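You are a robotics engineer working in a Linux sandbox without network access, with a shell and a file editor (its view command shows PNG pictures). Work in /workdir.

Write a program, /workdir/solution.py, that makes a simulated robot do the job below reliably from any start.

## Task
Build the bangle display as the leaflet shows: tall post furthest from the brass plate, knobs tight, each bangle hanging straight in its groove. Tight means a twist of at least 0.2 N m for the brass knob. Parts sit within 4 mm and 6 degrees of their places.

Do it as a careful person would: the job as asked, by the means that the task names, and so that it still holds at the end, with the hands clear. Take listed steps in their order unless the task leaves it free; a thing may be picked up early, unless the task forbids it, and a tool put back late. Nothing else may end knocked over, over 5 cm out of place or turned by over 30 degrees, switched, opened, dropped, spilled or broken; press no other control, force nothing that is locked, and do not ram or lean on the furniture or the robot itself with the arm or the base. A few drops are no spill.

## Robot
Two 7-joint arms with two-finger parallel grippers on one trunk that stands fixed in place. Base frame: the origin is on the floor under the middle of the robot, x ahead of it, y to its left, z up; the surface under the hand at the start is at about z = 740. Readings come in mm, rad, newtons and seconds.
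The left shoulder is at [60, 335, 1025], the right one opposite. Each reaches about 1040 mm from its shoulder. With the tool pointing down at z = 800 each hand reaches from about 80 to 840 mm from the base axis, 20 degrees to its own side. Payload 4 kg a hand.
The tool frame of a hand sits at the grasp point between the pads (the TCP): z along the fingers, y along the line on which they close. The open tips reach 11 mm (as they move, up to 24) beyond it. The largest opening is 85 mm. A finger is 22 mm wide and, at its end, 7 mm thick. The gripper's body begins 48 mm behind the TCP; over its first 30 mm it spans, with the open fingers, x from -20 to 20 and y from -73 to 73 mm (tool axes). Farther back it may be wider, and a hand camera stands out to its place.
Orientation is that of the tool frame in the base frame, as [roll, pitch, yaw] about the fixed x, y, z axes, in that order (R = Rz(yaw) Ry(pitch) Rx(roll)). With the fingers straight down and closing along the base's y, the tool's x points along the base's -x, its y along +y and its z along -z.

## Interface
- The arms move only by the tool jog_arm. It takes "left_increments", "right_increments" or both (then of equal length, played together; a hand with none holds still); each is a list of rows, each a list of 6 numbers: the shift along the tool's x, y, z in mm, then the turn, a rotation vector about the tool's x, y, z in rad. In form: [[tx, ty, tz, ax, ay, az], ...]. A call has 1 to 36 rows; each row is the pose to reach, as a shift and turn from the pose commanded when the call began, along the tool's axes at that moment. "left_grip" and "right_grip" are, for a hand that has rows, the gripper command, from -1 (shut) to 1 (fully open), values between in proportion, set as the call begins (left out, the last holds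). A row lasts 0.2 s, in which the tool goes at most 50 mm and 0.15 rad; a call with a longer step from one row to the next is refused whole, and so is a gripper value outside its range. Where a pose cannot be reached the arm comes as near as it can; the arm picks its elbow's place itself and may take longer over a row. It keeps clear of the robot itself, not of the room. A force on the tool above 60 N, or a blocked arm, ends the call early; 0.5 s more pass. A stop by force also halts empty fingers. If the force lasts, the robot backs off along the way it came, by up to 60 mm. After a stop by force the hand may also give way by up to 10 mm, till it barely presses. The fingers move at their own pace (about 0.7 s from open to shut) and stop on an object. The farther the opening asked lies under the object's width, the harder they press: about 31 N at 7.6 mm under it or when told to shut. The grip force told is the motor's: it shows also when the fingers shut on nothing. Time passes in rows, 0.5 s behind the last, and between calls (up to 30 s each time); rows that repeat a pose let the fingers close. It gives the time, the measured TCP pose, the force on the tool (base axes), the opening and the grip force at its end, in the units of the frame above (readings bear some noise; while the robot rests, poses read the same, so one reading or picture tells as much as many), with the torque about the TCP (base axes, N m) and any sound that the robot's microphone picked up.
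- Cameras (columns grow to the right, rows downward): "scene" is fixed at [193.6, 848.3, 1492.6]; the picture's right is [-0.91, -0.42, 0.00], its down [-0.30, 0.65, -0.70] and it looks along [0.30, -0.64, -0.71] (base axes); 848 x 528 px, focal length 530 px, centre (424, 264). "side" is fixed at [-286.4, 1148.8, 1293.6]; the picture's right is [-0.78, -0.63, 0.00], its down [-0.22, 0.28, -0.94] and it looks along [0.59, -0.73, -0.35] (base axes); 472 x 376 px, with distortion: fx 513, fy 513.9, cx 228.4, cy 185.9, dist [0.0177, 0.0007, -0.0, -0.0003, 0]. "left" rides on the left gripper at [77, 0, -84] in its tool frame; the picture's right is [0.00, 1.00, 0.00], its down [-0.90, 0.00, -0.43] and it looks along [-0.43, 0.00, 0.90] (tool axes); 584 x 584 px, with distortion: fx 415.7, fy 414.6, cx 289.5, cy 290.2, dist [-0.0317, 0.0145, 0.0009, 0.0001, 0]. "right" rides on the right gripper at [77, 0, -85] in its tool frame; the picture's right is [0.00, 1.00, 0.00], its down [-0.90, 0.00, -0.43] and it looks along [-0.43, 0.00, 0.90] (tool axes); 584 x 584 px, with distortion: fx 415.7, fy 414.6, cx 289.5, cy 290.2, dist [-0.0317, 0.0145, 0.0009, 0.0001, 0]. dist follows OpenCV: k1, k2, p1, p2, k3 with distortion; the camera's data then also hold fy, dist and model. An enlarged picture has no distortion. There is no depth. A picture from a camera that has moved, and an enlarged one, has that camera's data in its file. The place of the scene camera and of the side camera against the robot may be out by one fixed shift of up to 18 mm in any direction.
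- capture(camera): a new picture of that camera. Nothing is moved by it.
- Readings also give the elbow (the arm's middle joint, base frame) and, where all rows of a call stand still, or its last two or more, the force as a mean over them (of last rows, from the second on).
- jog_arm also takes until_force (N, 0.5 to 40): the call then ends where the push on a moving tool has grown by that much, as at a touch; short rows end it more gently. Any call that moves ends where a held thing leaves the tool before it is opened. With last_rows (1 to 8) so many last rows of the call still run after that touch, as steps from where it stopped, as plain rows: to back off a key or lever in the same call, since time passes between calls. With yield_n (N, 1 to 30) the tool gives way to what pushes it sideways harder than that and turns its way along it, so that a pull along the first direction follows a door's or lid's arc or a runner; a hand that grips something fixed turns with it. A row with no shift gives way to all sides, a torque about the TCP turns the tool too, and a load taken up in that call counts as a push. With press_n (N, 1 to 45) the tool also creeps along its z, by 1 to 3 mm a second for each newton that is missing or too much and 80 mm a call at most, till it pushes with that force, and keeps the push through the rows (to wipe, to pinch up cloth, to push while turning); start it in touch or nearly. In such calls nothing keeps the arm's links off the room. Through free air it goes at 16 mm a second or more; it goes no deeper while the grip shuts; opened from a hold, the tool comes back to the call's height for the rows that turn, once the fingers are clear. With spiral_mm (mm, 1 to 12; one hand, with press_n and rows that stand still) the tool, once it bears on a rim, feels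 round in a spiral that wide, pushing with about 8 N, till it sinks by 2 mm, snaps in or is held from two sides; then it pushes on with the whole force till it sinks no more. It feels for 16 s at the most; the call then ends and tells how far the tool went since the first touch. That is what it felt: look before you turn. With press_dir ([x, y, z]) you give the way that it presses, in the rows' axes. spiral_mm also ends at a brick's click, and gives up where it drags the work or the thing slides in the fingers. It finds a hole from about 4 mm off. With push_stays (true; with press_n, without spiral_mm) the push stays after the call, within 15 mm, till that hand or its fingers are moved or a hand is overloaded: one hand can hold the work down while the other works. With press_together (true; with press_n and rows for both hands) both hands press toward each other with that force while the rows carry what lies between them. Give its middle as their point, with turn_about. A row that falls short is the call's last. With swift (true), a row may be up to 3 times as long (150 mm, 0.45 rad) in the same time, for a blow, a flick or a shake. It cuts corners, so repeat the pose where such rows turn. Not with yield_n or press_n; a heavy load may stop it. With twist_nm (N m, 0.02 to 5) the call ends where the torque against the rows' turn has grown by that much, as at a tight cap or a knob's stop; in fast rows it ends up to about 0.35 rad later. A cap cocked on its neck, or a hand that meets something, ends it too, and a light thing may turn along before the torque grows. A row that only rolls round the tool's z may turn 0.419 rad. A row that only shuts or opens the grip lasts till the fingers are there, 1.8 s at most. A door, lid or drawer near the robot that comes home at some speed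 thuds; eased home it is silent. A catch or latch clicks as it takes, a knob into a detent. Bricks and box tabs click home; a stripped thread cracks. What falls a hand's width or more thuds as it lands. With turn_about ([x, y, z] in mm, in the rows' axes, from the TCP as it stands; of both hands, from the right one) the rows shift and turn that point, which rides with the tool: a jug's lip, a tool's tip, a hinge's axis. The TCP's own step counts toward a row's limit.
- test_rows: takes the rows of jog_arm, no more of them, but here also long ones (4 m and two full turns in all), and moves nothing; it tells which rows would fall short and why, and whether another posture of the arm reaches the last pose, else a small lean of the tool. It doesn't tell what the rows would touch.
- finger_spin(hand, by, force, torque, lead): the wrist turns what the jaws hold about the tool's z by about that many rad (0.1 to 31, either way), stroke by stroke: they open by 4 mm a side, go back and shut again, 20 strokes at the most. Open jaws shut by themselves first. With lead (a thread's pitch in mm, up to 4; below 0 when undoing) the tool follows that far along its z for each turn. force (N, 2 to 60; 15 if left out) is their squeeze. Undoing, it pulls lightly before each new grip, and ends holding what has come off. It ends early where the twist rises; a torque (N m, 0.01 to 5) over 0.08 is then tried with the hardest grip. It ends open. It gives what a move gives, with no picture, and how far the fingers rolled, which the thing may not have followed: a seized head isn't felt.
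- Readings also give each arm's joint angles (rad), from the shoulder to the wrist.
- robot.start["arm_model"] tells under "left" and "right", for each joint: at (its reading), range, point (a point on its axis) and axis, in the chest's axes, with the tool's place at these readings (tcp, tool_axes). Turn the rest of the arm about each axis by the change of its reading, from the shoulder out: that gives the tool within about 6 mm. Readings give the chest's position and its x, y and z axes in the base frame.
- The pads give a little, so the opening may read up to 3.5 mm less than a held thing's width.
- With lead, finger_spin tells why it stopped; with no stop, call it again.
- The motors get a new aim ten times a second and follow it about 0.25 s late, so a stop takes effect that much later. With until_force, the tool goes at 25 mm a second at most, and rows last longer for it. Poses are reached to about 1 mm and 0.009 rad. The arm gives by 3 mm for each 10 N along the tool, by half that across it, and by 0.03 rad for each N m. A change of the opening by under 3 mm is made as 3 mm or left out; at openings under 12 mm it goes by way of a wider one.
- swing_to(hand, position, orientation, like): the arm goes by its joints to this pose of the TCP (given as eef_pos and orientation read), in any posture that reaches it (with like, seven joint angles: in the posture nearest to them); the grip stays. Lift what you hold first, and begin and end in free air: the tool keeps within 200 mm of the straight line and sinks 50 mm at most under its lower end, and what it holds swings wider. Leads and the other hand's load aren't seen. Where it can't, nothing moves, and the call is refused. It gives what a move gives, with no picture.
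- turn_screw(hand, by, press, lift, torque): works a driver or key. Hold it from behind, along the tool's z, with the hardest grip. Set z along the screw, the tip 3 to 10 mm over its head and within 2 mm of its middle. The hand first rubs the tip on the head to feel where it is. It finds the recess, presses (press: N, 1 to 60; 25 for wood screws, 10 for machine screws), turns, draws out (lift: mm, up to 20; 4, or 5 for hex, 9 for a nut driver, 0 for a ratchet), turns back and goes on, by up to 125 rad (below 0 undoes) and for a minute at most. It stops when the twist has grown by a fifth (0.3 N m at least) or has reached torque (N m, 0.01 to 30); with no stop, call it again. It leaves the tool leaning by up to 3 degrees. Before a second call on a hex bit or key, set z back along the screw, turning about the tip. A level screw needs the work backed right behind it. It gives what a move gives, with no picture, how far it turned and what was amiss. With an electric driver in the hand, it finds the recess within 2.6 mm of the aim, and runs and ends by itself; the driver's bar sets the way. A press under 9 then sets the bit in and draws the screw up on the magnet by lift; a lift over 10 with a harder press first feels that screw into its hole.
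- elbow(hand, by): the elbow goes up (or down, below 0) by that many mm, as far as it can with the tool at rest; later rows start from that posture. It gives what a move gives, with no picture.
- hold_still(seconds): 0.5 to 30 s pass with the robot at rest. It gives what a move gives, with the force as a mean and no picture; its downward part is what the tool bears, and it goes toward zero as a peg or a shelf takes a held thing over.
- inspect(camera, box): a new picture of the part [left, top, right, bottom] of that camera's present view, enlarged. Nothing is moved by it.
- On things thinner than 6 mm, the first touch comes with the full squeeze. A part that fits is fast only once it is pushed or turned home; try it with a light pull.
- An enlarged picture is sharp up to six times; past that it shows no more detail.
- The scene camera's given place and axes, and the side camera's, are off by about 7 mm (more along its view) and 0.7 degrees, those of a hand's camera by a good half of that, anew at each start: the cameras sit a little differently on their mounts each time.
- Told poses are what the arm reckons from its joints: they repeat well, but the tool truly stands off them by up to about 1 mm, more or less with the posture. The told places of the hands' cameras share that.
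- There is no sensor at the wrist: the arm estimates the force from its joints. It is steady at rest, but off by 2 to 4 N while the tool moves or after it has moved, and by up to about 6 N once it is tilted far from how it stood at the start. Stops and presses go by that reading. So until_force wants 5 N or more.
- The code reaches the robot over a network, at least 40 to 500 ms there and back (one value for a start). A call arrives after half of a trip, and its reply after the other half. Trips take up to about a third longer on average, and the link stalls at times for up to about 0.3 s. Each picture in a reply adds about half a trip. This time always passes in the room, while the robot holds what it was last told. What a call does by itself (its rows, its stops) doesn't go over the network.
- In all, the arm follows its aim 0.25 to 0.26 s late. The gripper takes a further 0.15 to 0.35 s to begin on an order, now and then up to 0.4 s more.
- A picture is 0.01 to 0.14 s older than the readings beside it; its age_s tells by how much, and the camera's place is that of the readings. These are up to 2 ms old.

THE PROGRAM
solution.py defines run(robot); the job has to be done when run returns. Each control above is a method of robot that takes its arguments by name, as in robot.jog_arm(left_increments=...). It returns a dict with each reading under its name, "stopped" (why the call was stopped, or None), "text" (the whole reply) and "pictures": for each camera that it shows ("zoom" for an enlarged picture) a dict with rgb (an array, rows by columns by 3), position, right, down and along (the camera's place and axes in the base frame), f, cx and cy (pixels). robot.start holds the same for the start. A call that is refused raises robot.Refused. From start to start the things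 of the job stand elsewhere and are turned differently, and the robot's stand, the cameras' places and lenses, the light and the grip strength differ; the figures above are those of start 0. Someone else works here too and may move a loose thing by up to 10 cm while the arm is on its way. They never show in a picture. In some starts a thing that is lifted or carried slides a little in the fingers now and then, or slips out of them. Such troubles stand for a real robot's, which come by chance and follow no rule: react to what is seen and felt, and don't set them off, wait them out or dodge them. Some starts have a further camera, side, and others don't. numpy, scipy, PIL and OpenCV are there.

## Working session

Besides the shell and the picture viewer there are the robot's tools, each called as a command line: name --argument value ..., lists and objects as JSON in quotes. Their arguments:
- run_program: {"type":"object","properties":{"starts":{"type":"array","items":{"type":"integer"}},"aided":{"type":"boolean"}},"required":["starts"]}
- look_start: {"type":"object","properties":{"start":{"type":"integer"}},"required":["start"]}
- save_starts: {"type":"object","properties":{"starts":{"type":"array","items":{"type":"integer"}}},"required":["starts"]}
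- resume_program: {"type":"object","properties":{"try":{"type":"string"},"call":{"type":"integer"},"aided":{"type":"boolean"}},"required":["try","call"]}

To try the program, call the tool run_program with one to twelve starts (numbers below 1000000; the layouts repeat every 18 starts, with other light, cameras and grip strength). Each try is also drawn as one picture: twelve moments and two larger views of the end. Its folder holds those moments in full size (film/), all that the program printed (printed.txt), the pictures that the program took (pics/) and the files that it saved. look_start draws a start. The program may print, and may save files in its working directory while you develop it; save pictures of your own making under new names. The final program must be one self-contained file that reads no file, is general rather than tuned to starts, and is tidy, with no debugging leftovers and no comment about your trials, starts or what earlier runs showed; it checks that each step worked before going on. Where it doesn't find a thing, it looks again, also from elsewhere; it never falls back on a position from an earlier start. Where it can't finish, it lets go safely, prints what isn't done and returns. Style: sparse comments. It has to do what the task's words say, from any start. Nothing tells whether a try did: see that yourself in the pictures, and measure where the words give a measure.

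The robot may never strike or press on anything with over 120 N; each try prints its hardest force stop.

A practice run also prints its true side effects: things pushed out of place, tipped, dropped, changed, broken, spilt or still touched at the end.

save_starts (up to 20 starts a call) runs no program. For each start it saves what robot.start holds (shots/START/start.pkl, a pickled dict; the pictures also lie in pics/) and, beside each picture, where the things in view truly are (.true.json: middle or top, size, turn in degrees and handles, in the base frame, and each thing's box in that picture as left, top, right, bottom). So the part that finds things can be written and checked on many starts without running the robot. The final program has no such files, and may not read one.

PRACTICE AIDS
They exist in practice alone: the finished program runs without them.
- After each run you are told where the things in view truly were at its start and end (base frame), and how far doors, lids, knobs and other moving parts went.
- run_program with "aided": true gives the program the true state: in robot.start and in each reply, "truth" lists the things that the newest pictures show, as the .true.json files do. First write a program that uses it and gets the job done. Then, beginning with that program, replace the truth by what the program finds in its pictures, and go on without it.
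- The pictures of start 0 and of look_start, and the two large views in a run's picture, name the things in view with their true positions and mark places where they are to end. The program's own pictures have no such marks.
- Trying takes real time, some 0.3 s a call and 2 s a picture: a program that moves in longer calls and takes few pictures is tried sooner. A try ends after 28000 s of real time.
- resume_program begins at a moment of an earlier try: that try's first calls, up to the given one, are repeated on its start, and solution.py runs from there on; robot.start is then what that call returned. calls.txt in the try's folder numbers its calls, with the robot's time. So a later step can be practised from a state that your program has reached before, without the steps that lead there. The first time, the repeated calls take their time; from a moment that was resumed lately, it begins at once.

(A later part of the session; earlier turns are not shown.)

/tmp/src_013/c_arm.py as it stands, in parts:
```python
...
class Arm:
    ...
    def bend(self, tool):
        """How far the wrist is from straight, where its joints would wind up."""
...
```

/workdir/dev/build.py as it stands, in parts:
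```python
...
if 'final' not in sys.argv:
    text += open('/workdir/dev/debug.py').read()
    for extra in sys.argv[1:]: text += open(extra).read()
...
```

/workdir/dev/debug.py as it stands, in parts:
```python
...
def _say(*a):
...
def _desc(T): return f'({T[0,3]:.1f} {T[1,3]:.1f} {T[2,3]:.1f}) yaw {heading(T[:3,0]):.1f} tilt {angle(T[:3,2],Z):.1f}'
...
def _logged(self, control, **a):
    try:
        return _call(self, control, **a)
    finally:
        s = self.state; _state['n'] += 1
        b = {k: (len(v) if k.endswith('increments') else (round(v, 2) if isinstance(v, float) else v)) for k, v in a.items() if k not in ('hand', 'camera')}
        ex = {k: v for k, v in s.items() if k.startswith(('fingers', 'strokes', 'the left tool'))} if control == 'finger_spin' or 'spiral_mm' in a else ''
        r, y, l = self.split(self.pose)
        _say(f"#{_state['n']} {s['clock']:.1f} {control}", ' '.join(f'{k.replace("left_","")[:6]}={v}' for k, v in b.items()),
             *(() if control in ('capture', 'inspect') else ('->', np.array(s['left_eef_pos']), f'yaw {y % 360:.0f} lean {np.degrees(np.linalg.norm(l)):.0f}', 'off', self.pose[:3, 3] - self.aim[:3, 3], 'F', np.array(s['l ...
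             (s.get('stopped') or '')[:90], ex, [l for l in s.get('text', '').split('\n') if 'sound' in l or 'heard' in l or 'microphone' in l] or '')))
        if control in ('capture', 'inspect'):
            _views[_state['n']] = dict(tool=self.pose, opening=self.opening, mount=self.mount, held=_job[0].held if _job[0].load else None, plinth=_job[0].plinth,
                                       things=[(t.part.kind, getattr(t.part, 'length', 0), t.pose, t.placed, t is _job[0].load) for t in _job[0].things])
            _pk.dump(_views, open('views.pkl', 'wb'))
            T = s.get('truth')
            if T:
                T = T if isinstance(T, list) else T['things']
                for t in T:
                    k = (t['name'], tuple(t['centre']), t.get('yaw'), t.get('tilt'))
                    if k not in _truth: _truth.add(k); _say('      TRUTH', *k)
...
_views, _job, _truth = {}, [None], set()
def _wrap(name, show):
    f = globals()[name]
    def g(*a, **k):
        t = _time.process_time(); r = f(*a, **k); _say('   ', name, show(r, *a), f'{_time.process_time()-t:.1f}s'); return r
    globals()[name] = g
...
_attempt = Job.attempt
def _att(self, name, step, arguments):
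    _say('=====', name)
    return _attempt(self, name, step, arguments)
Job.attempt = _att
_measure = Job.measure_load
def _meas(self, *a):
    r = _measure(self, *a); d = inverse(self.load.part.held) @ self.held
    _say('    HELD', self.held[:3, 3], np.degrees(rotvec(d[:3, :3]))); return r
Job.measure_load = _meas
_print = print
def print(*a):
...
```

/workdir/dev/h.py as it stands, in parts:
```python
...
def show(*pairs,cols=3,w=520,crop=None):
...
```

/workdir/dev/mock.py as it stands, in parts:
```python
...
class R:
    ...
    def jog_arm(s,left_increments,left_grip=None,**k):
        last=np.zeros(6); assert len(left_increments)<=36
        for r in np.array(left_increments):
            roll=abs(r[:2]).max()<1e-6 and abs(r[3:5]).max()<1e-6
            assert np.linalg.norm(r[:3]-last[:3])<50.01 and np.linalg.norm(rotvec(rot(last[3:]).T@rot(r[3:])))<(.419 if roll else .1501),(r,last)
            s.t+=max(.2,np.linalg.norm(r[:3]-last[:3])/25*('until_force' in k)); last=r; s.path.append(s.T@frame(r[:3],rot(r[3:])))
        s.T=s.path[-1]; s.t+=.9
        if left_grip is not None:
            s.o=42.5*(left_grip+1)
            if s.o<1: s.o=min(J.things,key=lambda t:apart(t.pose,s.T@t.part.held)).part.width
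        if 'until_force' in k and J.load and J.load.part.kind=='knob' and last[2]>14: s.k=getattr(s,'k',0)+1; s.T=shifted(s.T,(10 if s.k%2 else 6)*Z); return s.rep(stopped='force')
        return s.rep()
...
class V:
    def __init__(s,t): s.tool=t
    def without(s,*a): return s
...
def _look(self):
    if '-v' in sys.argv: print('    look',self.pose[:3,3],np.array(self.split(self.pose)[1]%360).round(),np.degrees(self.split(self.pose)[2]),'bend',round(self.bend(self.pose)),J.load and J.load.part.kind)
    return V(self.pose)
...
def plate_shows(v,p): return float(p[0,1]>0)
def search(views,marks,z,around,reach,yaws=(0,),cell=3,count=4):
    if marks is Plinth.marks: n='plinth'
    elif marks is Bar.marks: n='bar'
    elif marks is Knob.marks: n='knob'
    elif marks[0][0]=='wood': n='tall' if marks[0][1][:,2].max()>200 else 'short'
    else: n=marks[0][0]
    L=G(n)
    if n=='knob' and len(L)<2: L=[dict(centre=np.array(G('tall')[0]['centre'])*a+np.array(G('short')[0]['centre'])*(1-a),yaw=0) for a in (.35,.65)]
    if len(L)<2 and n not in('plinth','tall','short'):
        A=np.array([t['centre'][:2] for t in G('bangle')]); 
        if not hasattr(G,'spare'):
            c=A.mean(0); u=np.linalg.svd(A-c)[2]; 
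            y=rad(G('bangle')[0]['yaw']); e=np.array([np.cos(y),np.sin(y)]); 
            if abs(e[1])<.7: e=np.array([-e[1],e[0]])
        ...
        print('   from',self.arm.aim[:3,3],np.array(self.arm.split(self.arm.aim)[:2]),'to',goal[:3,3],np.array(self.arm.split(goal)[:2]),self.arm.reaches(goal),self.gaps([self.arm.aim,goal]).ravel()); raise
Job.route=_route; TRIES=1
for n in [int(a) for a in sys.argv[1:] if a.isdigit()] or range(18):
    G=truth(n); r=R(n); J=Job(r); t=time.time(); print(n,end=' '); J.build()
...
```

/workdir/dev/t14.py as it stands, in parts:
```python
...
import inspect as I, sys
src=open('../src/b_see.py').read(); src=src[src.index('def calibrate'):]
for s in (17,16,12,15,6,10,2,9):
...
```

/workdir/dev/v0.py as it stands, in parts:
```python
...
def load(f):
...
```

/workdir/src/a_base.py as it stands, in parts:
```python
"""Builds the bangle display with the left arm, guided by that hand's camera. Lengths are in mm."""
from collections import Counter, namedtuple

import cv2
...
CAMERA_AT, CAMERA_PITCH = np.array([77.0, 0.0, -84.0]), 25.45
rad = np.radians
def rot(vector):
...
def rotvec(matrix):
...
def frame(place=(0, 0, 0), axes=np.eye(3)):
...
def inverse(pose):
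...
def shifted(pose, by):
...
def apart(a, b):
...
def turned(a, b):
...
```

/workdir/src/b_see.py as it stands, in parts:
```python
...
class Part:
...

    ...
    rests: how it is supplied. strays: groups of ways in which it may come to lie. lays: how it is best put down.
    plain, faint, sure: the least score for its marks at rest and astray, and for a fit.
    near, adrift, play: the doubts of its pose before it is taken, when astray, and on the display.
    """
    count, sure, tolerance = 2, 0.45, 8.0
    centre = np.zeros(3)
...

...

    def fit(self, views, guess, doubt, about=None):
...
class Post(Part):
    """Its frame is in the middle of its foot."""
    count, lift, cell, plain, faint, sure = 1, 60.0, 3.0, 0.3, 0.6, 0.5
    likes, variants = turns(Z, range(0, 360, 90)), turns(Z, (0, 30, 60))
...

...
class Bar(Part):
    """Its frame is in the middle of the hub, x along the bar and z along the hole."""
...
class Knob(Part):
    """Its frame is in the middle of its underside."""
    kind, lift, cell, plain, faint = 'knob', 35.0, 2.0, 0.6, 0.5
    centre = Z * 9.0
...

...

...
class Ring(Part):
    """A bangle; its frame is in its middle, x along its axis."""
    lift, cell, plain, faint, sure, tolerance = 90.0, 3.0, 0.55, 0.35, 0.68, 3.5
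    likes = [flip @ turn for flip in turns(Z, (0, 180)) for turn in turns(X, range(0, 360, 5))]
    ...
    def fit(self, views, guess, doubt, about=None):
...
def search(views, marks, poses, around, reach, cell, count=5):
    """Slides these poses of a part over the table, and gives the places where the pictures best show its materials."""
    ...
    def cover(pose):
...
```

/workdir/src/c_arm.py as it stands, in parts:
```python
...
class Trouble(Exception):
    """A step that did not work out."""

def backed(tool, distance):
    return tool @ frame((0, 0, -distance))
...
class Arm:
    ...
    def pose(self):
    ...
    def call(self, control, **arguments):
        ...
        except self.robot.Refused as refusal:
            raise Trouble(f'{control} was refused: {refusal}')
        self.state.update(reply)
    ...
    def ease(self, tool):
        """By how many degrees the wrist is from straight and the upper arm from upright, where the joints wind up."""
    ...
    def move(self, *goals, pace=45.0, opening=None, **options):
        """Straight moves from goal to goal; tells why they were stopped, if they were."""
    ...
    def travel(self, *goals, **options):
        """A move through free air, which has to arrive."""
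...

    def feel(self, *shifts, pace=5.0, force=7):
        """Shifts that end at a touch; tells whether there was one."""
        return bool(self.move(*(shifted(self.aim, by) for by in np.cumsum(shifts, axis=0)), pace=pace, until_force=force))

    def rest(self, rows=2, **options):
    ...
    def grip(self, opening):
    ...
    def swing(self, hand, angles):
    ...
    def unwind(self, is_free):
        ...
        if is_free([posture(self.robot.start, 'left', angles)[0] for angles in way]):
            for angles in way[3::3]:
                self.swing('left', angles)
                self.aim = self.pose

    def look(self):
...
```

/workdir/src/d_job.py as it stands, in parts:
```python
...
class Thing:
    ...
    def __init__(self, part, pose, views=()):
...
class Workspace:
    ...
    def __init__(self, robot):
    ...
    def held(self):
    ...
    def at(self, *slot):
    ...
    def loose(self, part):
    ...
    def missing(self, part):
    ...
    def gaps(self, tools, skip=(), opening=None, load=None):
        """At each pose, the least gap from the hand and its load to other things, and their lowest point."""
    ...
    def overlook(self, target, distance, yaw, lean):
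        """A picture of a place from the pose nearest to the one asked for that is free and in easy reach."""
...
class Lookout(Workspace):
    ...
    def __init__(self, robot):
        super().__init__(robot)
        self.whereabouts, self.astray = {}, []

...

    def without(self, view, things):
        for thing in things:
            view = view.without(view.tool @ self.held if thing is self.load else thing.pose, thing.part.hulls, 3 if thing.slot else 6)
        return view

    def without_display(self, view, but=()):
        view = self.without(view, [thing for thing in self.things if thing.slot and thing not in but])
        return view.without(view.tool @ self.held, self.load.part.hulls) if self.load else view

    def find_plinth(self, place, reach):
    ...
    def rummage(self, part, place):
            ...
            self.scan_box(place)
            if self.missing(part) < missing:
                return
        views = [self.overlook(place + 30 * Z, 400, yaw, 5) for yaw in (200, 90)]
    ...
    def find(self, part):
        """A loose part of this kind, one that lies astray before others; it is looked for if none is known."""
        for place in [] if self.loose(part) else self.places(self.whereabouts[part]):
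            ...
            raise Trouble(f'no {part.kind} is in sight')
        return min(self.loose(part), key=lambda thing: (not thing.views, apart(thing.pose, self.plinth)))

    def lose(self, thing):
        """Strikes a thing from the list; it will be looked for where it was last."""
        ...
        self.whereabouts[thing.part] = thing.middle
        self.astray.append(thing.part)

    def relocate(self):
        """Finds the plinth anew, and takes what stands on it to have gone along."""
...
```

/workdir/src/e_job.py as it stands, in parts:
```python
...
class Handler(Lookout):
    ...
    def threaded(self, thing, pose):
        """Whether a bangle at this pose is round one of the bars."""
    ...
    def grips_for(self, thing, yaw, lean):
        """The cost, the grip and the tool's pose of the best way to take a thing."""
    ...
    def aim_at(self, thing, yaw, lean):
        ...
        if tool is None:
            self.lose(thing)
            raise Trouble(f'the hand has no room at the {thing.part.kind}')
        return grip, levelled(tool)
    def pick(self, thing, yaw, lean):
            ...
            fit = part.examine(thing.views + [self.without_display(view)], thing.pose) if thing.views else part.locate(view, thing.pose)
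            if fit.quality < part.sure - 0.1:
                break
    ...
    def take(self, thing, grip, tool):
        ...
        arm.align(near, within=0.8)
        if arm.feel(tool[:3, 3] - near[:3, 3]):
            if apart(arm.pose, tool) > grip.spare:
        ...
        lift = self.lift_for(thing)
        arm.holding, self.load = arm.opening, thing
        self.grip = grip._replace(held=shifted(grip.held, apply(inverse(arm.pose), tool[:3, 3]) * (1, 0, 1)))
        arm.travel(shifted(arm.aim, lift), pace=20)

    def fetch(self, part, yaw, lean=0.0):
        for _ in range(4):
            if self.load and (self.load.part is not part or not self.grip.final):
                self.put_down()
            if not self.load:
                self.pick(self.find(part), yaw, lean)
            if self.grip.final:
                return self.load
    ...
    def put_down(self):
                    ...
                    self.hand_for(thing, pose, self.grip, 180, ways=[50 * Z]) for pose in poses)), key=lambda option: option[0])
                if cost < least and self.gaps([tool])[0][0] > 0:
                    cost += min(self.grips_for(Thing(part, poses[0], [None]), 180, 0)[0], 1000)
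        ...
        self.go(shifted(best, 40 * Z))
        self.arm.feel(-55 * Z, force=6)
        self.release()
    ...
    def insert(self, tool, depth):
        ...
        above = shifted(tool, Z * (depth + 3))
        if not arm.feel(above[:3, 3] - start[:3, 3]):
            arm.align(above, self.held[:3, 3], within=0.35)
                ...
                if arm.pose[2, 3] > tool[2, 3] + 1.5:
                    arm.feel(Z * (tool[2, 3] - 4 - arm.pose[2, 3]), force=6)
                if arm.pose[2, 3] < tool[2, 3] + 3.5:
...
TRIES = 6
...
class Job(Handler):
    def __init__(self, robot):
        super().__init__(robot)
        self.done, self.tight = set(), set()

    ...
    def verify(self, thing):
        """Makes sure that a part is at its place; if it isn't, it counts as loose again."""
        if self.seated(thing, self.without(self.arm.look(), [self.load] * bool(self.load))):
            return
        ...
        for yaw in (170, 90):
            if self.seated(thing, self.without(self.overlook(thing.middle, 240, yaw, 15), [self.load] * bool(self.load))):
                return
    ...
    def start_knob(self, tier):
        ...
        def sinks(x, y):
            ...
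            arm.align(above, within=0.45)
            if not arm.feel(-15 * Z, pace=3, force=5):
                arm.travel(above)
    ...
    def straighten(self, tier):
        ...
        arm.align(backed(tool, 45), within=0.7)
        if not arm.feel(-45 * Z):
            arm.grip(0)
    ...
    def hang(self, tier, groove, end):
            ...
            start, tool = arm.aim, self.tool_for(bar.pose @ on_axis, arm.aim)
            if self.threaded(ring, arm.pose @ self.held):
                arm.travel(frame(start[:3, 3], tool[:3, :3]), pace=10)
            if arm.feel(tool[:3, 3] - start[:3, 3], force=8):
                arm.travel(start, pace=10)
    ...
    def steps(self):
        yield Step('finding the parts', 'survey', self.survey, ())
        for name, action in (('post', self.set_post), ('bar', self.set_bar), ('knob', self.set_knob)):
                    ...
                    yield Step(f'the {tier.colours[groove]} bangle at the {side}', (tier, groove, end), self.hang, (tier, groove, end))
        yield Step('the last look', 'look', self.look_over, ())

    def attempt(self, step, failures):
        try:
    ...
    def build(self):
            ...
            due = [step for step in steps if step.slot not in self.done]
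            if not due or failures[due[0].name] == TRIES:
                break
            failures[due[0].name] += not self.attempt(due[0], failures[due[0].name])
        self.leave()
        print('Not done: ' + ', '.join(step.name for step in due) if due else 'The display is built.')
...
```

```bash
cd /workdir; python3 - <<'EOF'
p='src/c_arm.py'; s=open(p).read()
def rep(a,b,n=1):
    global s
    assert s.count(a)>=1,a
    s=s.replace(a,b)
rep('''def backed(tool, distance):''','''class Refusal(Trouble):
    """A call that the robot would not carry out."""


def backed(tool, distance):''')
rep("raise Trouble(f'{control} was refused: {refusal}')","raise Refusal(f'{control} was refused: {refusal}')")
rep('''            for angles in way[3::3]:
                self.swing('left', angles)
                self.aim = self.pose
''','''            with suppress(Refusal):
                for angles in way[3::3]:
                    self.swing('left', angles)
                    self.aim = self.pose
''')
rep('''    def feel(self, *shifts, pace=5.0, force=7):
        """Shifts that end at a touch; tells whether there was one."""
        return bool(self.move(*(shifted(self.aim, by) for by in np.cumsum(shifts, axis=0)), pace=pace, until_force=force))
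''','''    def feel(self, goal, pace=5.0, force=7):
        """A slow move that ends at a touch; tells whether there was one."""
        return bool(self.move(goal, pace=pace, until_force=force))
''')
open(p,'w').write(s)
p='src/a_base.py'; s=open(p).read()
rep("from collections import Counter, namedtuple","from collections import Counter, namedtuple\nfrom contextlib import suppress")
open(p,'w').write(s)
p='src/b_see.py'; s=open(p).read()
rep("    count, sure, tolerance = 2, 0.45, 8.0","    count, sure, seen, tolerance = 2, 0.45, 0.4, 5.0")
rep("    plain, faint, sure: the least score for its marks at rest and astray, and for a fit.","    plain, faint: the least score of its marks, as supplied and astray. sure, seen: that of a fit, to find it and to confirm it.")
rep("= 1, 60.0, 3.0, 0.3, 0.6, 0.5","= 1, 60.0, 3.0, 0.3, 0.6, 0.58")
rep("    lift, cell, plain, faint, sure, tolerance = 90.0, 3.0, 0.55, 0.35, 0.68, 3.5","    lift, cell, plain, faint, sure, seen, tolerance = 90.0, 3.0, 0.55, 0.35, 0.68, 0.55, 3.5")
rep("    kind, lift, cell, plain, faint = 'knob', 35.0, 2.0, 0.6, 0.5","    kind, lift, cell, plain, faint, tolerance = 'knob', 35.0, 2.0, 0.6, 0.5, 4.0")
open(p,'w').write(s)

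p='src/d_job.py'; s=open(p).read()
rep("        self.whereabouts, self.astray = {}, []","        self.whereabouts, self.astray, self.losses = {}, [], Counter()")
rep('''    def without(self, view, things):
        for thing in things:
            view = view.without(view.tool @ self.held if thing is self.load else thing.pose, thing.part.hulls, 3 if thing.slot else 6)
        return view

    def without_display(self, view, but=()):
        view = self.without(view, [thing for thing in self.things if thing.slot and thing not in but])
        return view.without(view.tool @ self.held, self.load.part.hulls) if self.load else view
''','''    def without(self, view, things=()):
        """The picture without what these things and the hand's load cover."""
        for thing in things:
            view = view.without(thing.pose, thing.part.hulls, 3 if thing.slot else 6)
        return view.without(view.tool @ self.held, self.load.part.hulls) if self.load else view

    def without_display(self, view, but=()):
        return self.without(view, [thing for thing in self.things if thing.slot and thing not in but])
''')
rep("            if self.missing(part) < missing:\n","            if self.missing(part) < missing and self.losses[part] < 2:\n")
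rep('''        """A loose part of this kind, one that lies astray before others; it is looked for if none is known."""''','''        """The loose parts of this kind; they are looked for if none is known."""''')
rep("        return min(self.loose(part), key=lambda thing: (not thing.views, apart(thing.pose, self.plinth)))","        return self.loose(part)")
rep("        self.astray.append(thing.part)\n","        self.astray.append(thing.part)\n        self.losses[thing.part] += 1\n")
open(p,'w').write(s)

p='src/e_job.py'; s=open(p).read()
rep("            if fit.quality < part.sure - 0.1:","            if fit.quality < part.seen:")
rep("        if arm.feel(tool[:3, 3] - near[:3, 3]):","        if arm.feel(tool):")
rep("        arm.holding, self.load = arm.opening, thing\n","        arm.holding, self.load, self.losses[thing.part] = arm.opening, thing, 0\n")
rep('''                self.pick(self.find(part), yaw, lean)
''','''                self.pick(min(self.find(part), key=effort), yaw, lean)
''')
rep('''    def fetch(self, part, yaw, lean=0.0):
''','''    def fetch(self, part, yaw, lean=0.0):
        """Has a part of this kind in the hand, in a grip in which it can be fitted; one that lies astray goes first."""
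        def effort(thing):
            return self.grips_for(thing, yaw, lean)[0] + apart(thing.pose, self.plinth) - 1000 * bool(thing.views)

''')
rep("self.gaps([tool])[0][0] > 0:","self.gaps([shifted(tool, 8 * Z)])[0][0] > 3:")
rep("        self.arm.feel(-55 * Z, force=6)","        self.arm.feel(shifted(best, -15 * Z), force=6)")
rep("        if not arm.feel(above[:3, 3] - start[:3, 3]):","        if not arm.feel(above):")
rep("                    arm.feel(Z * (tool[2, 3] - 4 - arm.pose[2, 3]), force=6)","                    arm.feel(shifted(arm.aim, Z * (tool[2, 3] - 4 - arm.pose[2, 3])), force=6)")
rep("        self.done, self.tight = set(), set()","        self.done = set()")
rep("self.without(self.arm.look(), [self.load] * bool(self.load))","self.without(self.arm.look())")
rep("self.without(self.overlook(thing.middle, 240, yaw, 15), [self.load] * bool(self.load))","self.without(self.overlook(thing.middle, 240, yaw, 15))")
rep('''        self.lose(thing)
        raise Trouble(f'the {thing.part.kind} is not at its place')''','''        tier, stage = thing.slot[:2]
        if not self.at(tier, {'post': 'bar', 'bar': 'knob'}.get(stage)):
            self.lose(thing)
        raise Trouble(f'the {thing.part.kind} is not at its place')''')
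rep('''if it isn't, it counts as loose again."""''','''if it isn't, it counts as loose again, unless it bears the next part."""''')
rep("            if not arm.feel(-15 * Z, pace=3, force=5):","            if not arm.feel(shifted(arm.aim, -15 * Z), pace=3, force=5):")
rep("        if not arm.feel(-45 * Z):","        if not arm.feel(shifted(arm.aim, -45 * Z)):")
rep('''            if self.threaded(ring, arm.pose @ self.held):
                arm.travel(frame(start[:3, 3], tool[:3, :3]), pace=10)
            if arm.feel(tool[:3, 3] - start[:3, 3], force=8):''','''            if arm.feel(tool, force=8):''')
rep("'survey', self.survey","('survey',), self.survey")
rep("'look', self.look_over","('look',), self.look_over")
rep('''            if not due or failures[due[0].name] == TRIES:
                break
            failures[due[0].name] += not self.attempt(due[0], failures[due[0].name])
''','''            step = next((step for step in due if failures[step.name] < TRIES or self.needs(step)), None)
            if step is None or failures[step.name] == TRIES:
                break
            failures[step.name] += not self.attempt(step, failures[step.name])
''')
rep('''    def attempt(self, step, failures):''','''    def needs(self, step):
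        """Whether the work cannot go on while this step is unfinished."""
        return step.action not in (self.straighten, self.look_over) and not self.at(*step.slot)

    def attempt(self, step, failures):''')
open(p,'w').write(s)

p='dev/debug.py'; s=open(p).read()
rep("(t.part.kind, getattr(t.part, 'length', 0), t.pose, t.placed, t is _job[0].load)","(t.part.kind, getattr(t.part, 'length', 0), t.pose, bool(t.slot), t is _job[0].load)")
rep('''def _att(self, name, step, arguments):
    _say('=====', name)
    return _attempt(self, name, step, arguments)''','''def _att(self, step, failures):
    _say('=====', step.name)
    return _attempt(self, step, failures)''')
rep("    r = _measure(self, *a); d = inverse(self.load.part.held) @ self.held\n    _say('    HELD', self.held[:3, 3], np.degrees(rotvec(d[:3, :3]))); return r",
"    _quiet[0] += 1\n    try: r = _measure(self, *a)\n    finally: _quiet[0] -= 1; _flush()\n    g = [g for g in self.load.part.grips if g[1:] == self.grip[1:]][0]\n    _say('    HELD', (self.held - g.held)[:3, 3], np.degrees(rotvec(self.held[:3, :3] @ g.held[:3, :3].T))); return r")
rep("        t = _time.process_time(); r = f(*a, **k); _say('   ', name, show(r, *a), f'{_time.process_time()-t:.1f}s'); return r",
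"""        t = _time.process_time(); r = f(*a, **k); line = ' '.join(('   ', name, show(r, *a), f'{_time.process_time()-t:.1f}s'))
        if _quiet[0] and name.startswith('fit'): _kept.append((r.quality, line))
        else: _say(line)
        return r""")
rep("def _wrap(name, show):","""_quiet, _kept = [0], []
def _flush(top=3):
    if _kept:
        _say(_kept[0][1])
        for q, line in sorted(_kept[1:], reverse=True)[:top]: _say(' ', line)
    _kept.clear()
def _wrap(name, show):""")
rep("_print = print","""_note = Job.note
def _noted(self, views, part, around, stray=False):
    _quiet[0] += 1; t = _time.process_time()
    try: _note(self, views, part, around, stray)
    finally: _quiet[0] -= 1; best = sorted((q for q, _ in _kept), reverse=True)[:6]; _kept.clear()
    _say('    NOTE', part.kind, 'stray' * stray, np.array(around[:2]), ' '.join(f'{q:.2f}' for q in best), '|', ' | '.join(_desc(t.pose) + '*' * bool(t.views) for t in self.loose(part)), f'{_time.process_time()-t:.1f}s')
Job.note = _noted
_aim = Job.aim_at
def _aimed(self, thing, *a):
    _flush(1); grip, tool = _aim(self, thing, *a)
    if thing.views: _say('    AIM', thing.part.kind, _desc(thing.pose), 'grip', [g is grip for g in thing.part.grips].index(True), 'tool', tool[:3, 3], tool[:3, 2] * 10)
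    return grip, tool
Job.aim_at = _aimed
_pick = Job.pick
def _picked(self, thing, *a):
    _quiet[0] += bool(thing.views)
    try: return _pick(self, thing, *a)
    finally: _quiet[0] -= bool(thing.views); _flush(1)
Job.pick = _picked
_print = print""")
open(p,'w').write(s)

p='dev/mock.py'; s=open(p).read()
rep("s.o=min(J.things,key=lambda t:apart(t.pose,s.T@t.part.held)).part.width","s.o=min(((apart(t.pose,s.T@g.held)+min(turned(t.pose@l,s.T@g.held) for l in t.part.likes),g.width) for t in J.things for g in t.part.grips))[1]")
rep("def search(views,marks,z,around,reach,yaws=(0,),cell=3,count=4):","def search(views,marks,poses,around,reach,cell=3,count=4):\n    z=poses[0][2,3]")
rep("    elif marks is Bar.marks","    elif marks is Bar.marks")
rep("Job.route=_route; TRIES=1","Job.route=_route; TRIES=1\nif __name__!='__main__': sys.argv.append('999')")
rep("for n in [int(a) for a in sys.argv[1:] if a.isdigit()] or range(18):","for n in [] if '999' in sys.argv else [int(a) for a in sys.argv[1:] if a.isdigit()] or range(18):")
rep("    def __init__(s,t): s.tool=t","    def __init__(s,t): s.tool=t; s.pose=t@frame(CAMERA_AT,rot(-Y*rad(CAMERA_PITCH))); s.eye=s.pose[:3,3]")
rep("'bend',round(self.bend(self.pose))","'ease',round(self.ease(self.pose))")
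open(p,'w').write(s)
EOF
python3 dev/build.py; cd dev; time python3 mock.py 0 -v 2>&1 | cut -c1-150 | tail -70
```

```text
1900 lines
0     look [ 313.9  117.1 1094.1] 11.0 [ 0. -5. -0.] ease 21 None
    look [ 312.3  103.5 1050.9] 30.0 [  0. -10.   0.] ease 24 None
    look [ 464.3  185.5 1032.8] 190.0 [ 0. 15. -0.] ease 29 None
    look [ 466.5   89.6 1047.2] 100.0 [-0. -0.  0.] ease 43 None
    look [ 400.7  370.5 1118.4] 80.0 [ 0. 10.  0.] ease 26 None
    look [ 456.2  396.3 1118.4] 150.0 [ 0. 10.  0.] ease 26 None
    look [351. 404. 952.] 91.0 [ 0. -0. -0.] ease 26 None
    look [397.3 185.4 941. ] 112.0 [ 0. -0.  0.] ease 35 short post
    look [405.5 165.  947. ] 112.0 [ 0. -0.  0.] ease 37 None
    look [ 501.  405. 1042.] 91.0 [ 0.  0. -0.] ease 39 None
    look [ 486.3  221.4 1031. ] 112.0 [-0. -0. -0.] ease 39 tall post
    look [ 494.5  201.  1037. ] 112.0 [-0. -0. -0.] ease 41 None
    look [426.  479.  886.5] 181.0 [ 0. -0. -0.] ease 43 None
    look [351.6 164.8 945.5] 112.0 [ 0. -0. -0.] ease 31 bar
    look [405.5 165.  995.5] 112.0 [ 0. -0. -0.] ease 34 None
    look [425.  554.  886.5] 181.0 [ 0. -0. -0.] ease 46 None
    look [ 440.7  200.8 1035.5] 112.0 [ 0. -0. -0.] ease 34 bar
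    look [ 494.5  201.  1085.5] 112.0 [ 0. -0. -0.] ease 40 None
    look [403.5 404.3 856. ] 180.0 [ 0. -0. -0.] ease 38 None
    look [415.1 136.6 947. ] 289.0 [ 0. -0. -0.] ease 39 knob
    look [405.5 165.  981.5] 194.0 [ 0. -0. -0.] ease 34 None
    look [448.5 404.6 856. ] 210.0 [ 0. -0. -0.] ease 41 None
    look [ 508.5  174.4 1037. ] 298.0 [0. 0. 0.] ease 44 knob
    look [ 494.5  201.  1071.5] 203.0 [ 0. -0. -0.] ease 40 None
    look [ 365.2 -117.  1007.6] 180.0 [ 0. 30. -0.] ease 47 None
    look [ 332.8 -139.8  882.8] 178.0 [-0. 20. -0.] ease 48 None
    look [452.   13.4 988.2] 202.0 [ 0. 15. -0.] ease 46 green bangle
    look [397.6 113.3 966.5] 202.0 [ 0. 15. -0.] ease 34 None
    look [ 435.8 -175.8  882.8] 178.0 [-0. 20. -0.] ease 54 None
    look [350.6 313.2 989.8] 202.0 [ 0. -5.  0.] ease 25 green bangle
    look [397.  210.1 970.6] 202.0 [ 0. -5.  0.] ease 35 None
    look [ 426.5 -207.5  879.3] 178.0 [-0. 25. -0.] ease 54 None
    look [ 541.    49.3 1078.2] 202.0 [ 0. 15. -0.] ease 49 red bangle
    look [ 486.6  149.3 1056.5] 202.0 [ 0. 15. -0.] ease 35 None
    look [335.8 -77.8 882.8] 178.0 [-0. 20. -0.] ease 42 None
    look [ 439.6  349.2 1079.8] 202.0 [ 0. -5.  0.] ease 33 red bangle
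    look [ 486.   246.1 1060.6] 202.0 [ 0. -5.  0.] ease 41 None
    look [328.5 -45.5 879.3] 178.0 [-0. 25. -0.] ease 38 None
    look [456.1  15.1 989.2] 202.0 [ 0. 10. -0.] ease 47 blue bangle
    look [418.1  86.  969.4] 202.0 [ 0. 10. -0.] ease 38 None
    look [439.8 -79.8 882.8] 178.0 [-0. 20. -0.] ease 43 None
    look [354.8 315.  989.2] 202.0 [ -0. -10.   0.] ease 29 blue bangle
    look [392.9 244.  969.4] 202.0 [ -0. -10.   0.] ease 36 None
    look [ 436.8 -144.8  882.8] 178.0 [-0. 20.  0.] ease 50 None
    look [ 545.2   51.  1079.2] 202.0 [ 0. 10. -0.] ease 51 orange bangle
    look [ 507.1  122.  1059.4] 202.0 [ 0. 10. -0.] ease 41 None
    look [ 331.8 -171.8  882.8] 178.0 [-0. 20.  0.] ease 52 None
    look [ 439.6  349.2 1079.8] 202.0 [ 0. -5. -0.] ease 33 orange bangle
    look [ 473.6  276.7 1060.6] 202.0 [ 0. -5. -0.] ease 38 None
    look [ 429.5 -112.5  879.3] 178.0 [-0. 25.  0.] ease 43 None
    look [456.1  15.1 989.2] 202.0 [ 0. 10. -0.] ease 47 purple bangle
    look [430.5  55.4 968.4] 202.0 [ 0. 10. -0.] ease 42 None
    look [ 322.5 -203.5  879.3] 178.0 [-0. 25. -0.] ease 54 None
    look [354.8 315.  989.2] 202.0 [  0. -10.  -0.] ease 29 purple bangle
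    look [380.5 274.6 968.4] 202.0 [  0. -10.  -0.] ease 34 None
    look [432.5 -47.5 879.3] 178.0 [-0. 25. -0.] ease 36 None
    look [ 545.2   51.  1079.2] 202.0 [ 0. 10. -0.] ease 51 yellow bangle
    look [ 519.5   91.4 1058.4] 202.0 [ 0. 10. -0.] ease 45 None
    look [ 325.6 -107.8  879.3] 178.0 [-0. 25.  0.] ease 44 None
    look [ 439.6  349.2 1079.8] 202.0 [ 0. -5. -0.] ease 33 yellow bangle
    look [ 461.2  307.3 1060.6] 202.0 [ 0. -5. -0.] ease 36 None
    look [ 442.5  247.9 1103.1] 180.0 [-0. 10.  0.] ease 24 None
    look [ 461.1  118.1 1103.4] 180.0 [-0. 20. -0.] ease 28 None
The display is built.
   robot 757s cpu 5s [ 282.8 -208.2  776.5] [ 545.2  554.  1159.8]
real	0m5.259s
user	0m5.279s
sys	0m0.077s
```

```bash
cd /workdir/dev; time python3 mock.py 2>&1 | cut -c1-170; python3 mock.py -v | grep -A6 -E '^[0-9]+ ' | grep look | awk '{$1=$1};1' | sed 's/look//; s/None//' | paste - - - - - - | sed 's/\[ */[/g; s/\.0 / /g; s/\. / /g;s/\.\]/]/g' | cut -c1-330 | head -20
```

```text
0 The display is built.
   robot 757s cpu 4s [ 282.8 -208.2  776.5] [ 545.2  554.  1159.8]
1 The display is built.
   robot 756s cpu 4s [ 313.9 -251.8  776.5] [ 640.   494.  1158.2]
2 The display is built.
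   robot 756s cpu 5s [ 313.8 -216.6  776.5] [ 587.2  554.  1238.2]
3 The display is built.
   robot 766s cpu 5s [ 313.9 -266.   776.5] [ 629.1  528.  1128.2]
4 The display is built.
   robot 762s cpu 5s [ 313.9 -255.5  776.5] [ 530.9  509.  1219.2]
5 The display is built.
   robot 763s cpu 5s [ 313.9 -197.   776.5] [ 540.8  569.  1118.4]
6 The display is built.
   robot 769s cpu 6s [ 313.8 -200.2  776.5] [ 700.8  536.  1139.2]
7 The display is built.
   robot 764s cpu 6s [ 313.9 -213.6  776.5] [ 574.3  593.  1157. ]
8 The display is built.
   robot 760s cpu 4s [ 313.9 -320.3  776.5] [ 650.4  452.  1198.2]
9 The display is built.
   robot 767s cpu 6s [ 313.9 -192.2  776.5] [ 564.   554.  1119.2]
10 The display is built.
   robot 768s cpu 6s [ 313.9 -204.5  776.5] [ 638.1  560.  1139.2]
11 The display is built.
   robot 766s cpu 5s [ 313.9 -195.5  776.5] [ 587.9  551.  1277. ]
12 The display is built.
   robot 764s cpu 6s [ 313.9 -259.6  776.5] [ 615.   491.  1118.4]
13 The display is built.
   robot 759s cpu 5s [ 313.9 -220.   776.5] [ 602.4  566.  1159.8]
14 The display is built.
   robot 755s cpu 4s [ 313.9 -207.9  776.5] [ 599.7  555.  1159.8]
15 The display is built.
   robot 755s cpu 4s [ 313.9 -194.8  776.5] [ 613.4  558.  1179.2]
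16 The display is built.
   robot 757s cpu 5s [ 313.9 -201.8  776.5] [ 586.3  574.  1199.2]
17 The display is built.
   robot 754s cpu 4s [ 313.9 -252.2  776.5] [ 610.4  508.  1139.2]
0  [313.9 117.1 1094.1] 11 [0 -5 -0] ease 21 	 [312.3 103.5 1050.9] 30 [0 -10 0] ease 24 	 [464.3 185.5 1032.8] 190 [0 15 -0] ease 29 	 [466.5 89.6 1047.2] 100 [-0 -0 0] ease 43 	 [400.7 370.5 1118.4] 80 [0 10 0] ease 26 	 [456.2 396.3 1118.4] 150 [0 10 0] ease 26 
 [351 404 952] 91 [0 -0 -0] ease 26 	1  [313.9 117.1 1094.1] 11 [-0 -5 0] ease 21 	 [441.3 62.5 1050.9] 30 [0 -10 0] ease 40 	 [593.3 144.5 1032.8] 190 [0 15 -0] ease 47 	 [595.5 48.6 1047.2] 100 [0 -0 0] ease 64 	 [529.7 329.5 1118.4] 80 [-0 10 -0] ease 43 
 [585.2 355.3 1118.4] 150 [0 10 0] ease 43 	 [415 367 952] 85 [-0 0 -0] ease 33 	2  [313.8 117.2 1094.1] 11 [-0 -5 -0] ease 21 	 [390.3 42.5 1050.9] 30 [0 -10 0] ease 37 	 [542.3 124.5 1032.8] 190 [0 15 -0] ease 42 	 [544.5 28.6 1047.2] 100 [0 -0 -0] ease 58 
 [478.7 309.5 1118.4] 80 [0 10 0] ease 36 	 [534.2 335.3 1118.4] 150 [0 10 0] ease 36 	 [348 417 952] 81 [0 0 -0] ease 26 	3  [313.9 117.2 1094.1] 11 [-0 -5 -0] ease 21 	 [431.3 54.5 1050.9] 30 [-0 -10 0] ease 39 	 [583.3 136.5 1032.8] 190 [0 15 -0] ease 46 
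 [585.5 40.6 1047.2] 100 [-0 0 0] ease 63 	 [519.7 321.5 1118.4] 80 [-0 10 0] ease 42 	 [575.2 347.3 1118.4] 150 [0 10 0] ease 42 	 [427 351 952] 96 [0 -0 -0] ease 34 	4  [313.9 117.1 1094.1] 11 [-0 -5 -0] ease 21 	 [332.3 93.5 1050.9] 30 [0 -10 0] ease 27 
 [484.3 175.5 1032.8] 190 [0 15 -0] ease 32 	 [486.5 79.6 1047.2] 100 [0 -0 -0] ease 46 	 [420.7 360.5 1118.4] 80 [-0 10 -0] ease 29 	 [476.2 386.3 1118.4] 150 [0 10 0] ease 29 	 [330 357 952] 91 [0 -0 -0] ease 22 	5  [313.9 117.1 1094.1] 11 [-0 -5 -0] ease 21 
 [339.3 69.5 1050.9] 30 [0 -10 0] ease 30 	 [491.3 151.5 1032.8] 190 [0 15 -0] ease 35 	 [493.5 55.6 1047.2] 100 [0 -0 -0] ease 49 	 [427.7 336.5 1118.4] 80 [0 10 0] ease 29 	 [483.2 362.3 1118.4] 150 [0 10 -0] ease 29 	 [314 382 952] 82 [-0 0 0] ease 20 
6  [313.8 117.2 1094.1] 11 [-0 -5 0] ease 21 	 [482.3 81.5 1050.9] 30 [0 -10 0] ease 42 	 [634.3 163.5 1032.8] 190 [0 15 -0] ease 51 	 [636.5 67.6 1047.2] 100 [0 -0 -0] ease 72 	 [570.7 348.5 1118.4] 80 [0 10 0] ease 50 	 [626.2 374.3 1118.4] 150 [0 10 -0] ease 50 
 [521 373 952] 103 [0 -0 -0] ease 46 	7  [313.9 117.1 1094.1] 11 [-0 -5 -0] ease 21 	 [353.3 65.5 1050.9] 30 [0 -10 0] ease 31 	 [505.3 147.5 1032.8] 190 [0 15 -0] ease 36 	 [507.5 51.6 1047.2] 100 [0 -0 -0] ease 51 	 [441.7 332.5 1118.4] 80 [0 10 0] ease 31 
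 [497.2 358.3 1118.4] 150 [0 10 -0] ease 31 	 [356 395 952] 91 [0 -0 -0] ease 26 	8  [313.9 117.1 1094.1] 11 [-0 -5 0] ease 21 	 [453.3 23.5 1050.9] 30 [0 -10 0] ease 45 	 [605.3 105.5 1032.8] 190 [0 15 -0] ease 51 	 [607.5 9.6 1047.2] 100 [0 -0 -0] ease 72 
 [541.7 290.5 1118.4] 80 [-0 10 -0] ease 45 	 [597.2 316.3 1118.4] 150 [0 10 0] ease 45 	 [420 308 952] 85 [-0 0 0] ease 34 	9  [313.9 117.1 1094.1] 11 [-0 -5 0] ease 21 	 [350.3 127.5 1050.9] 30 [-0 -10 0] ease 25 	 [502.3 209.5 1032.8] 190 [0 15 -0] ease 33 
 [504.5 113.6 1047.2] 100 [0 -0 -0] ease 46 	 [438.7 394.5 1118.4] 80 [0 10 0] ease 32 	 [494.2 420.3 1118.4] 150 [0 10 -0] ease 32 	 [414 399 952] 94 [0 -0 0] ease 33 	10  [313.9 117.1 1094.1] 11 [-0 -5 0] ease 21 	 [412.3 98.5 1050.9] 30 [0 -10 0] ease 34 
 [564.3 180.5 1032.8] 190 [0 15 -0] ease 42 	 [566.5 84.6 1047.2] 100 [0 -0 -0] ease 57 	 [500.7 365.5 1118.4] 80 [-0 10 -0] ease 40 	 [556.2 391.3 1118.4] 150 [0 10 -0] ease 40 	 [434 403 952] 96 [0 -0 -0] ease 36 	11  [313.9 117.1 1094.1] 11 [-0 -5 -0] ease 21 
 [387.3 117.5 1050.9] 30 [-0 -10 -0] ease 30 	 [539.3 199.5 1032.8] 190 [0 15 -0] ease 38 	 [541.5 103.6 1047.2] 100 [0 -0 -0] ease 52 	 [475.7 384.5 1118.4] 80 [-0 10 -0] ease 37 	 [531.2 410.3 1118.4] 150 [0 10 -0] ease 37 	 [432 409 952] 84 [-0 0 -0] ease 36 
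12  [313.9 117.1 1094.1] 11 [-0 -5 0] ease 21 	 [398.3 34.5 1050.9] 30 [0 -10 0] ease 38 	 [550.3 116.5 1032.8] 190 [0 15 -0] ease 44 	 [552.5 20.6 1047.2] 100 [0 -0 -0] ease 60 	 [486.7 301.5 1118.4] 80 [0 10 -0] ease 37 	 [542.2 327.3 1118.4] 150 [0 10 0] ease 37 
 [465 347 952] 86 [0 -0 -0] ease 39 	13  [313.9 117.1 1094.1] 11 [0 -5 -0] ease 21 	 [331.3 65.5 1050.9] 30 [-0 -10 0] ease 29 	 [483.3 147.5 1032.8] 190 [0 15 -0] ease 34 	 [485.5 51.6 1047.2] 100 [0 0 0] ease 48 	 [419.7 332.5 1118.4] 80 [0 10 0] ease 28 
 [475.2 358.3 1118.4] 150 [0 10 -0] ease 28 	 [379 400 952] 85 [-0 -0 0] ease 29 	14  [313.9 117.1 1094.1] 11 [-0 -5 0] ease 21 	 [362.3 95.5 1050.9] 30 [-0 -10 0] ease 29 	 [514.3 177.5 1032.8] 190 [0 15 -0] ease 36 	 [516.5 81.6 1047.2] 100 [0 -0 -0] ease 50 
 [450.7 362.5 1118.4] 80 [0 10 0] ease 33 	 [506.2 388.3 1118.4] 150 [0 10 -0] ease 33 	 [343 405 952] 91 [0 -0 -0] ease 25 	15  [313.9 117.1 1094.1] 11 [-0 -5 0] ease 21 	 [378.3 101.5 1050.9] 30 [-0 -10 0] ease 30 	 [530.3 183.5 1032.8] 190 [0 15 -0] ease 37 
 [532.5 87.6 1047.2] 100 [-0 0 0] ease 52 	 [466.7 368.5 1118.4] 80 [0 10 0] ease 35 	 [522.2 394.3 1118.4] 150 [0 10 0] ease 35 	 [367 403 952] 85 [-0 -0 0] ease 28 	16  [313.9 117.1 1094.1] 11 [-0 -5 -0] ease 21 	 [365.3 74.5 1050.9] 30 [0 -10 0] ease 31 
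 [517.3 156.5 1032.8] 190 [0 15 -0] ease 37 	 [519.5 60.6 1047.2] 100 [0 -0 -0] ease 52 	 [453.7 341.5 1118.4] 80 [0 10 0] ease 33 	 [509.2 367.3 1118.4] 150 [0 10 -0] ease 33 	 [352 409 952] 83 [0 0 -0] ease 26 	17  [313.9 117.1 1094.1] 11 [-0 -5 -0] ease 21 
real	1m28.891s
user	1m28.931s
sys	0m0.079s
```

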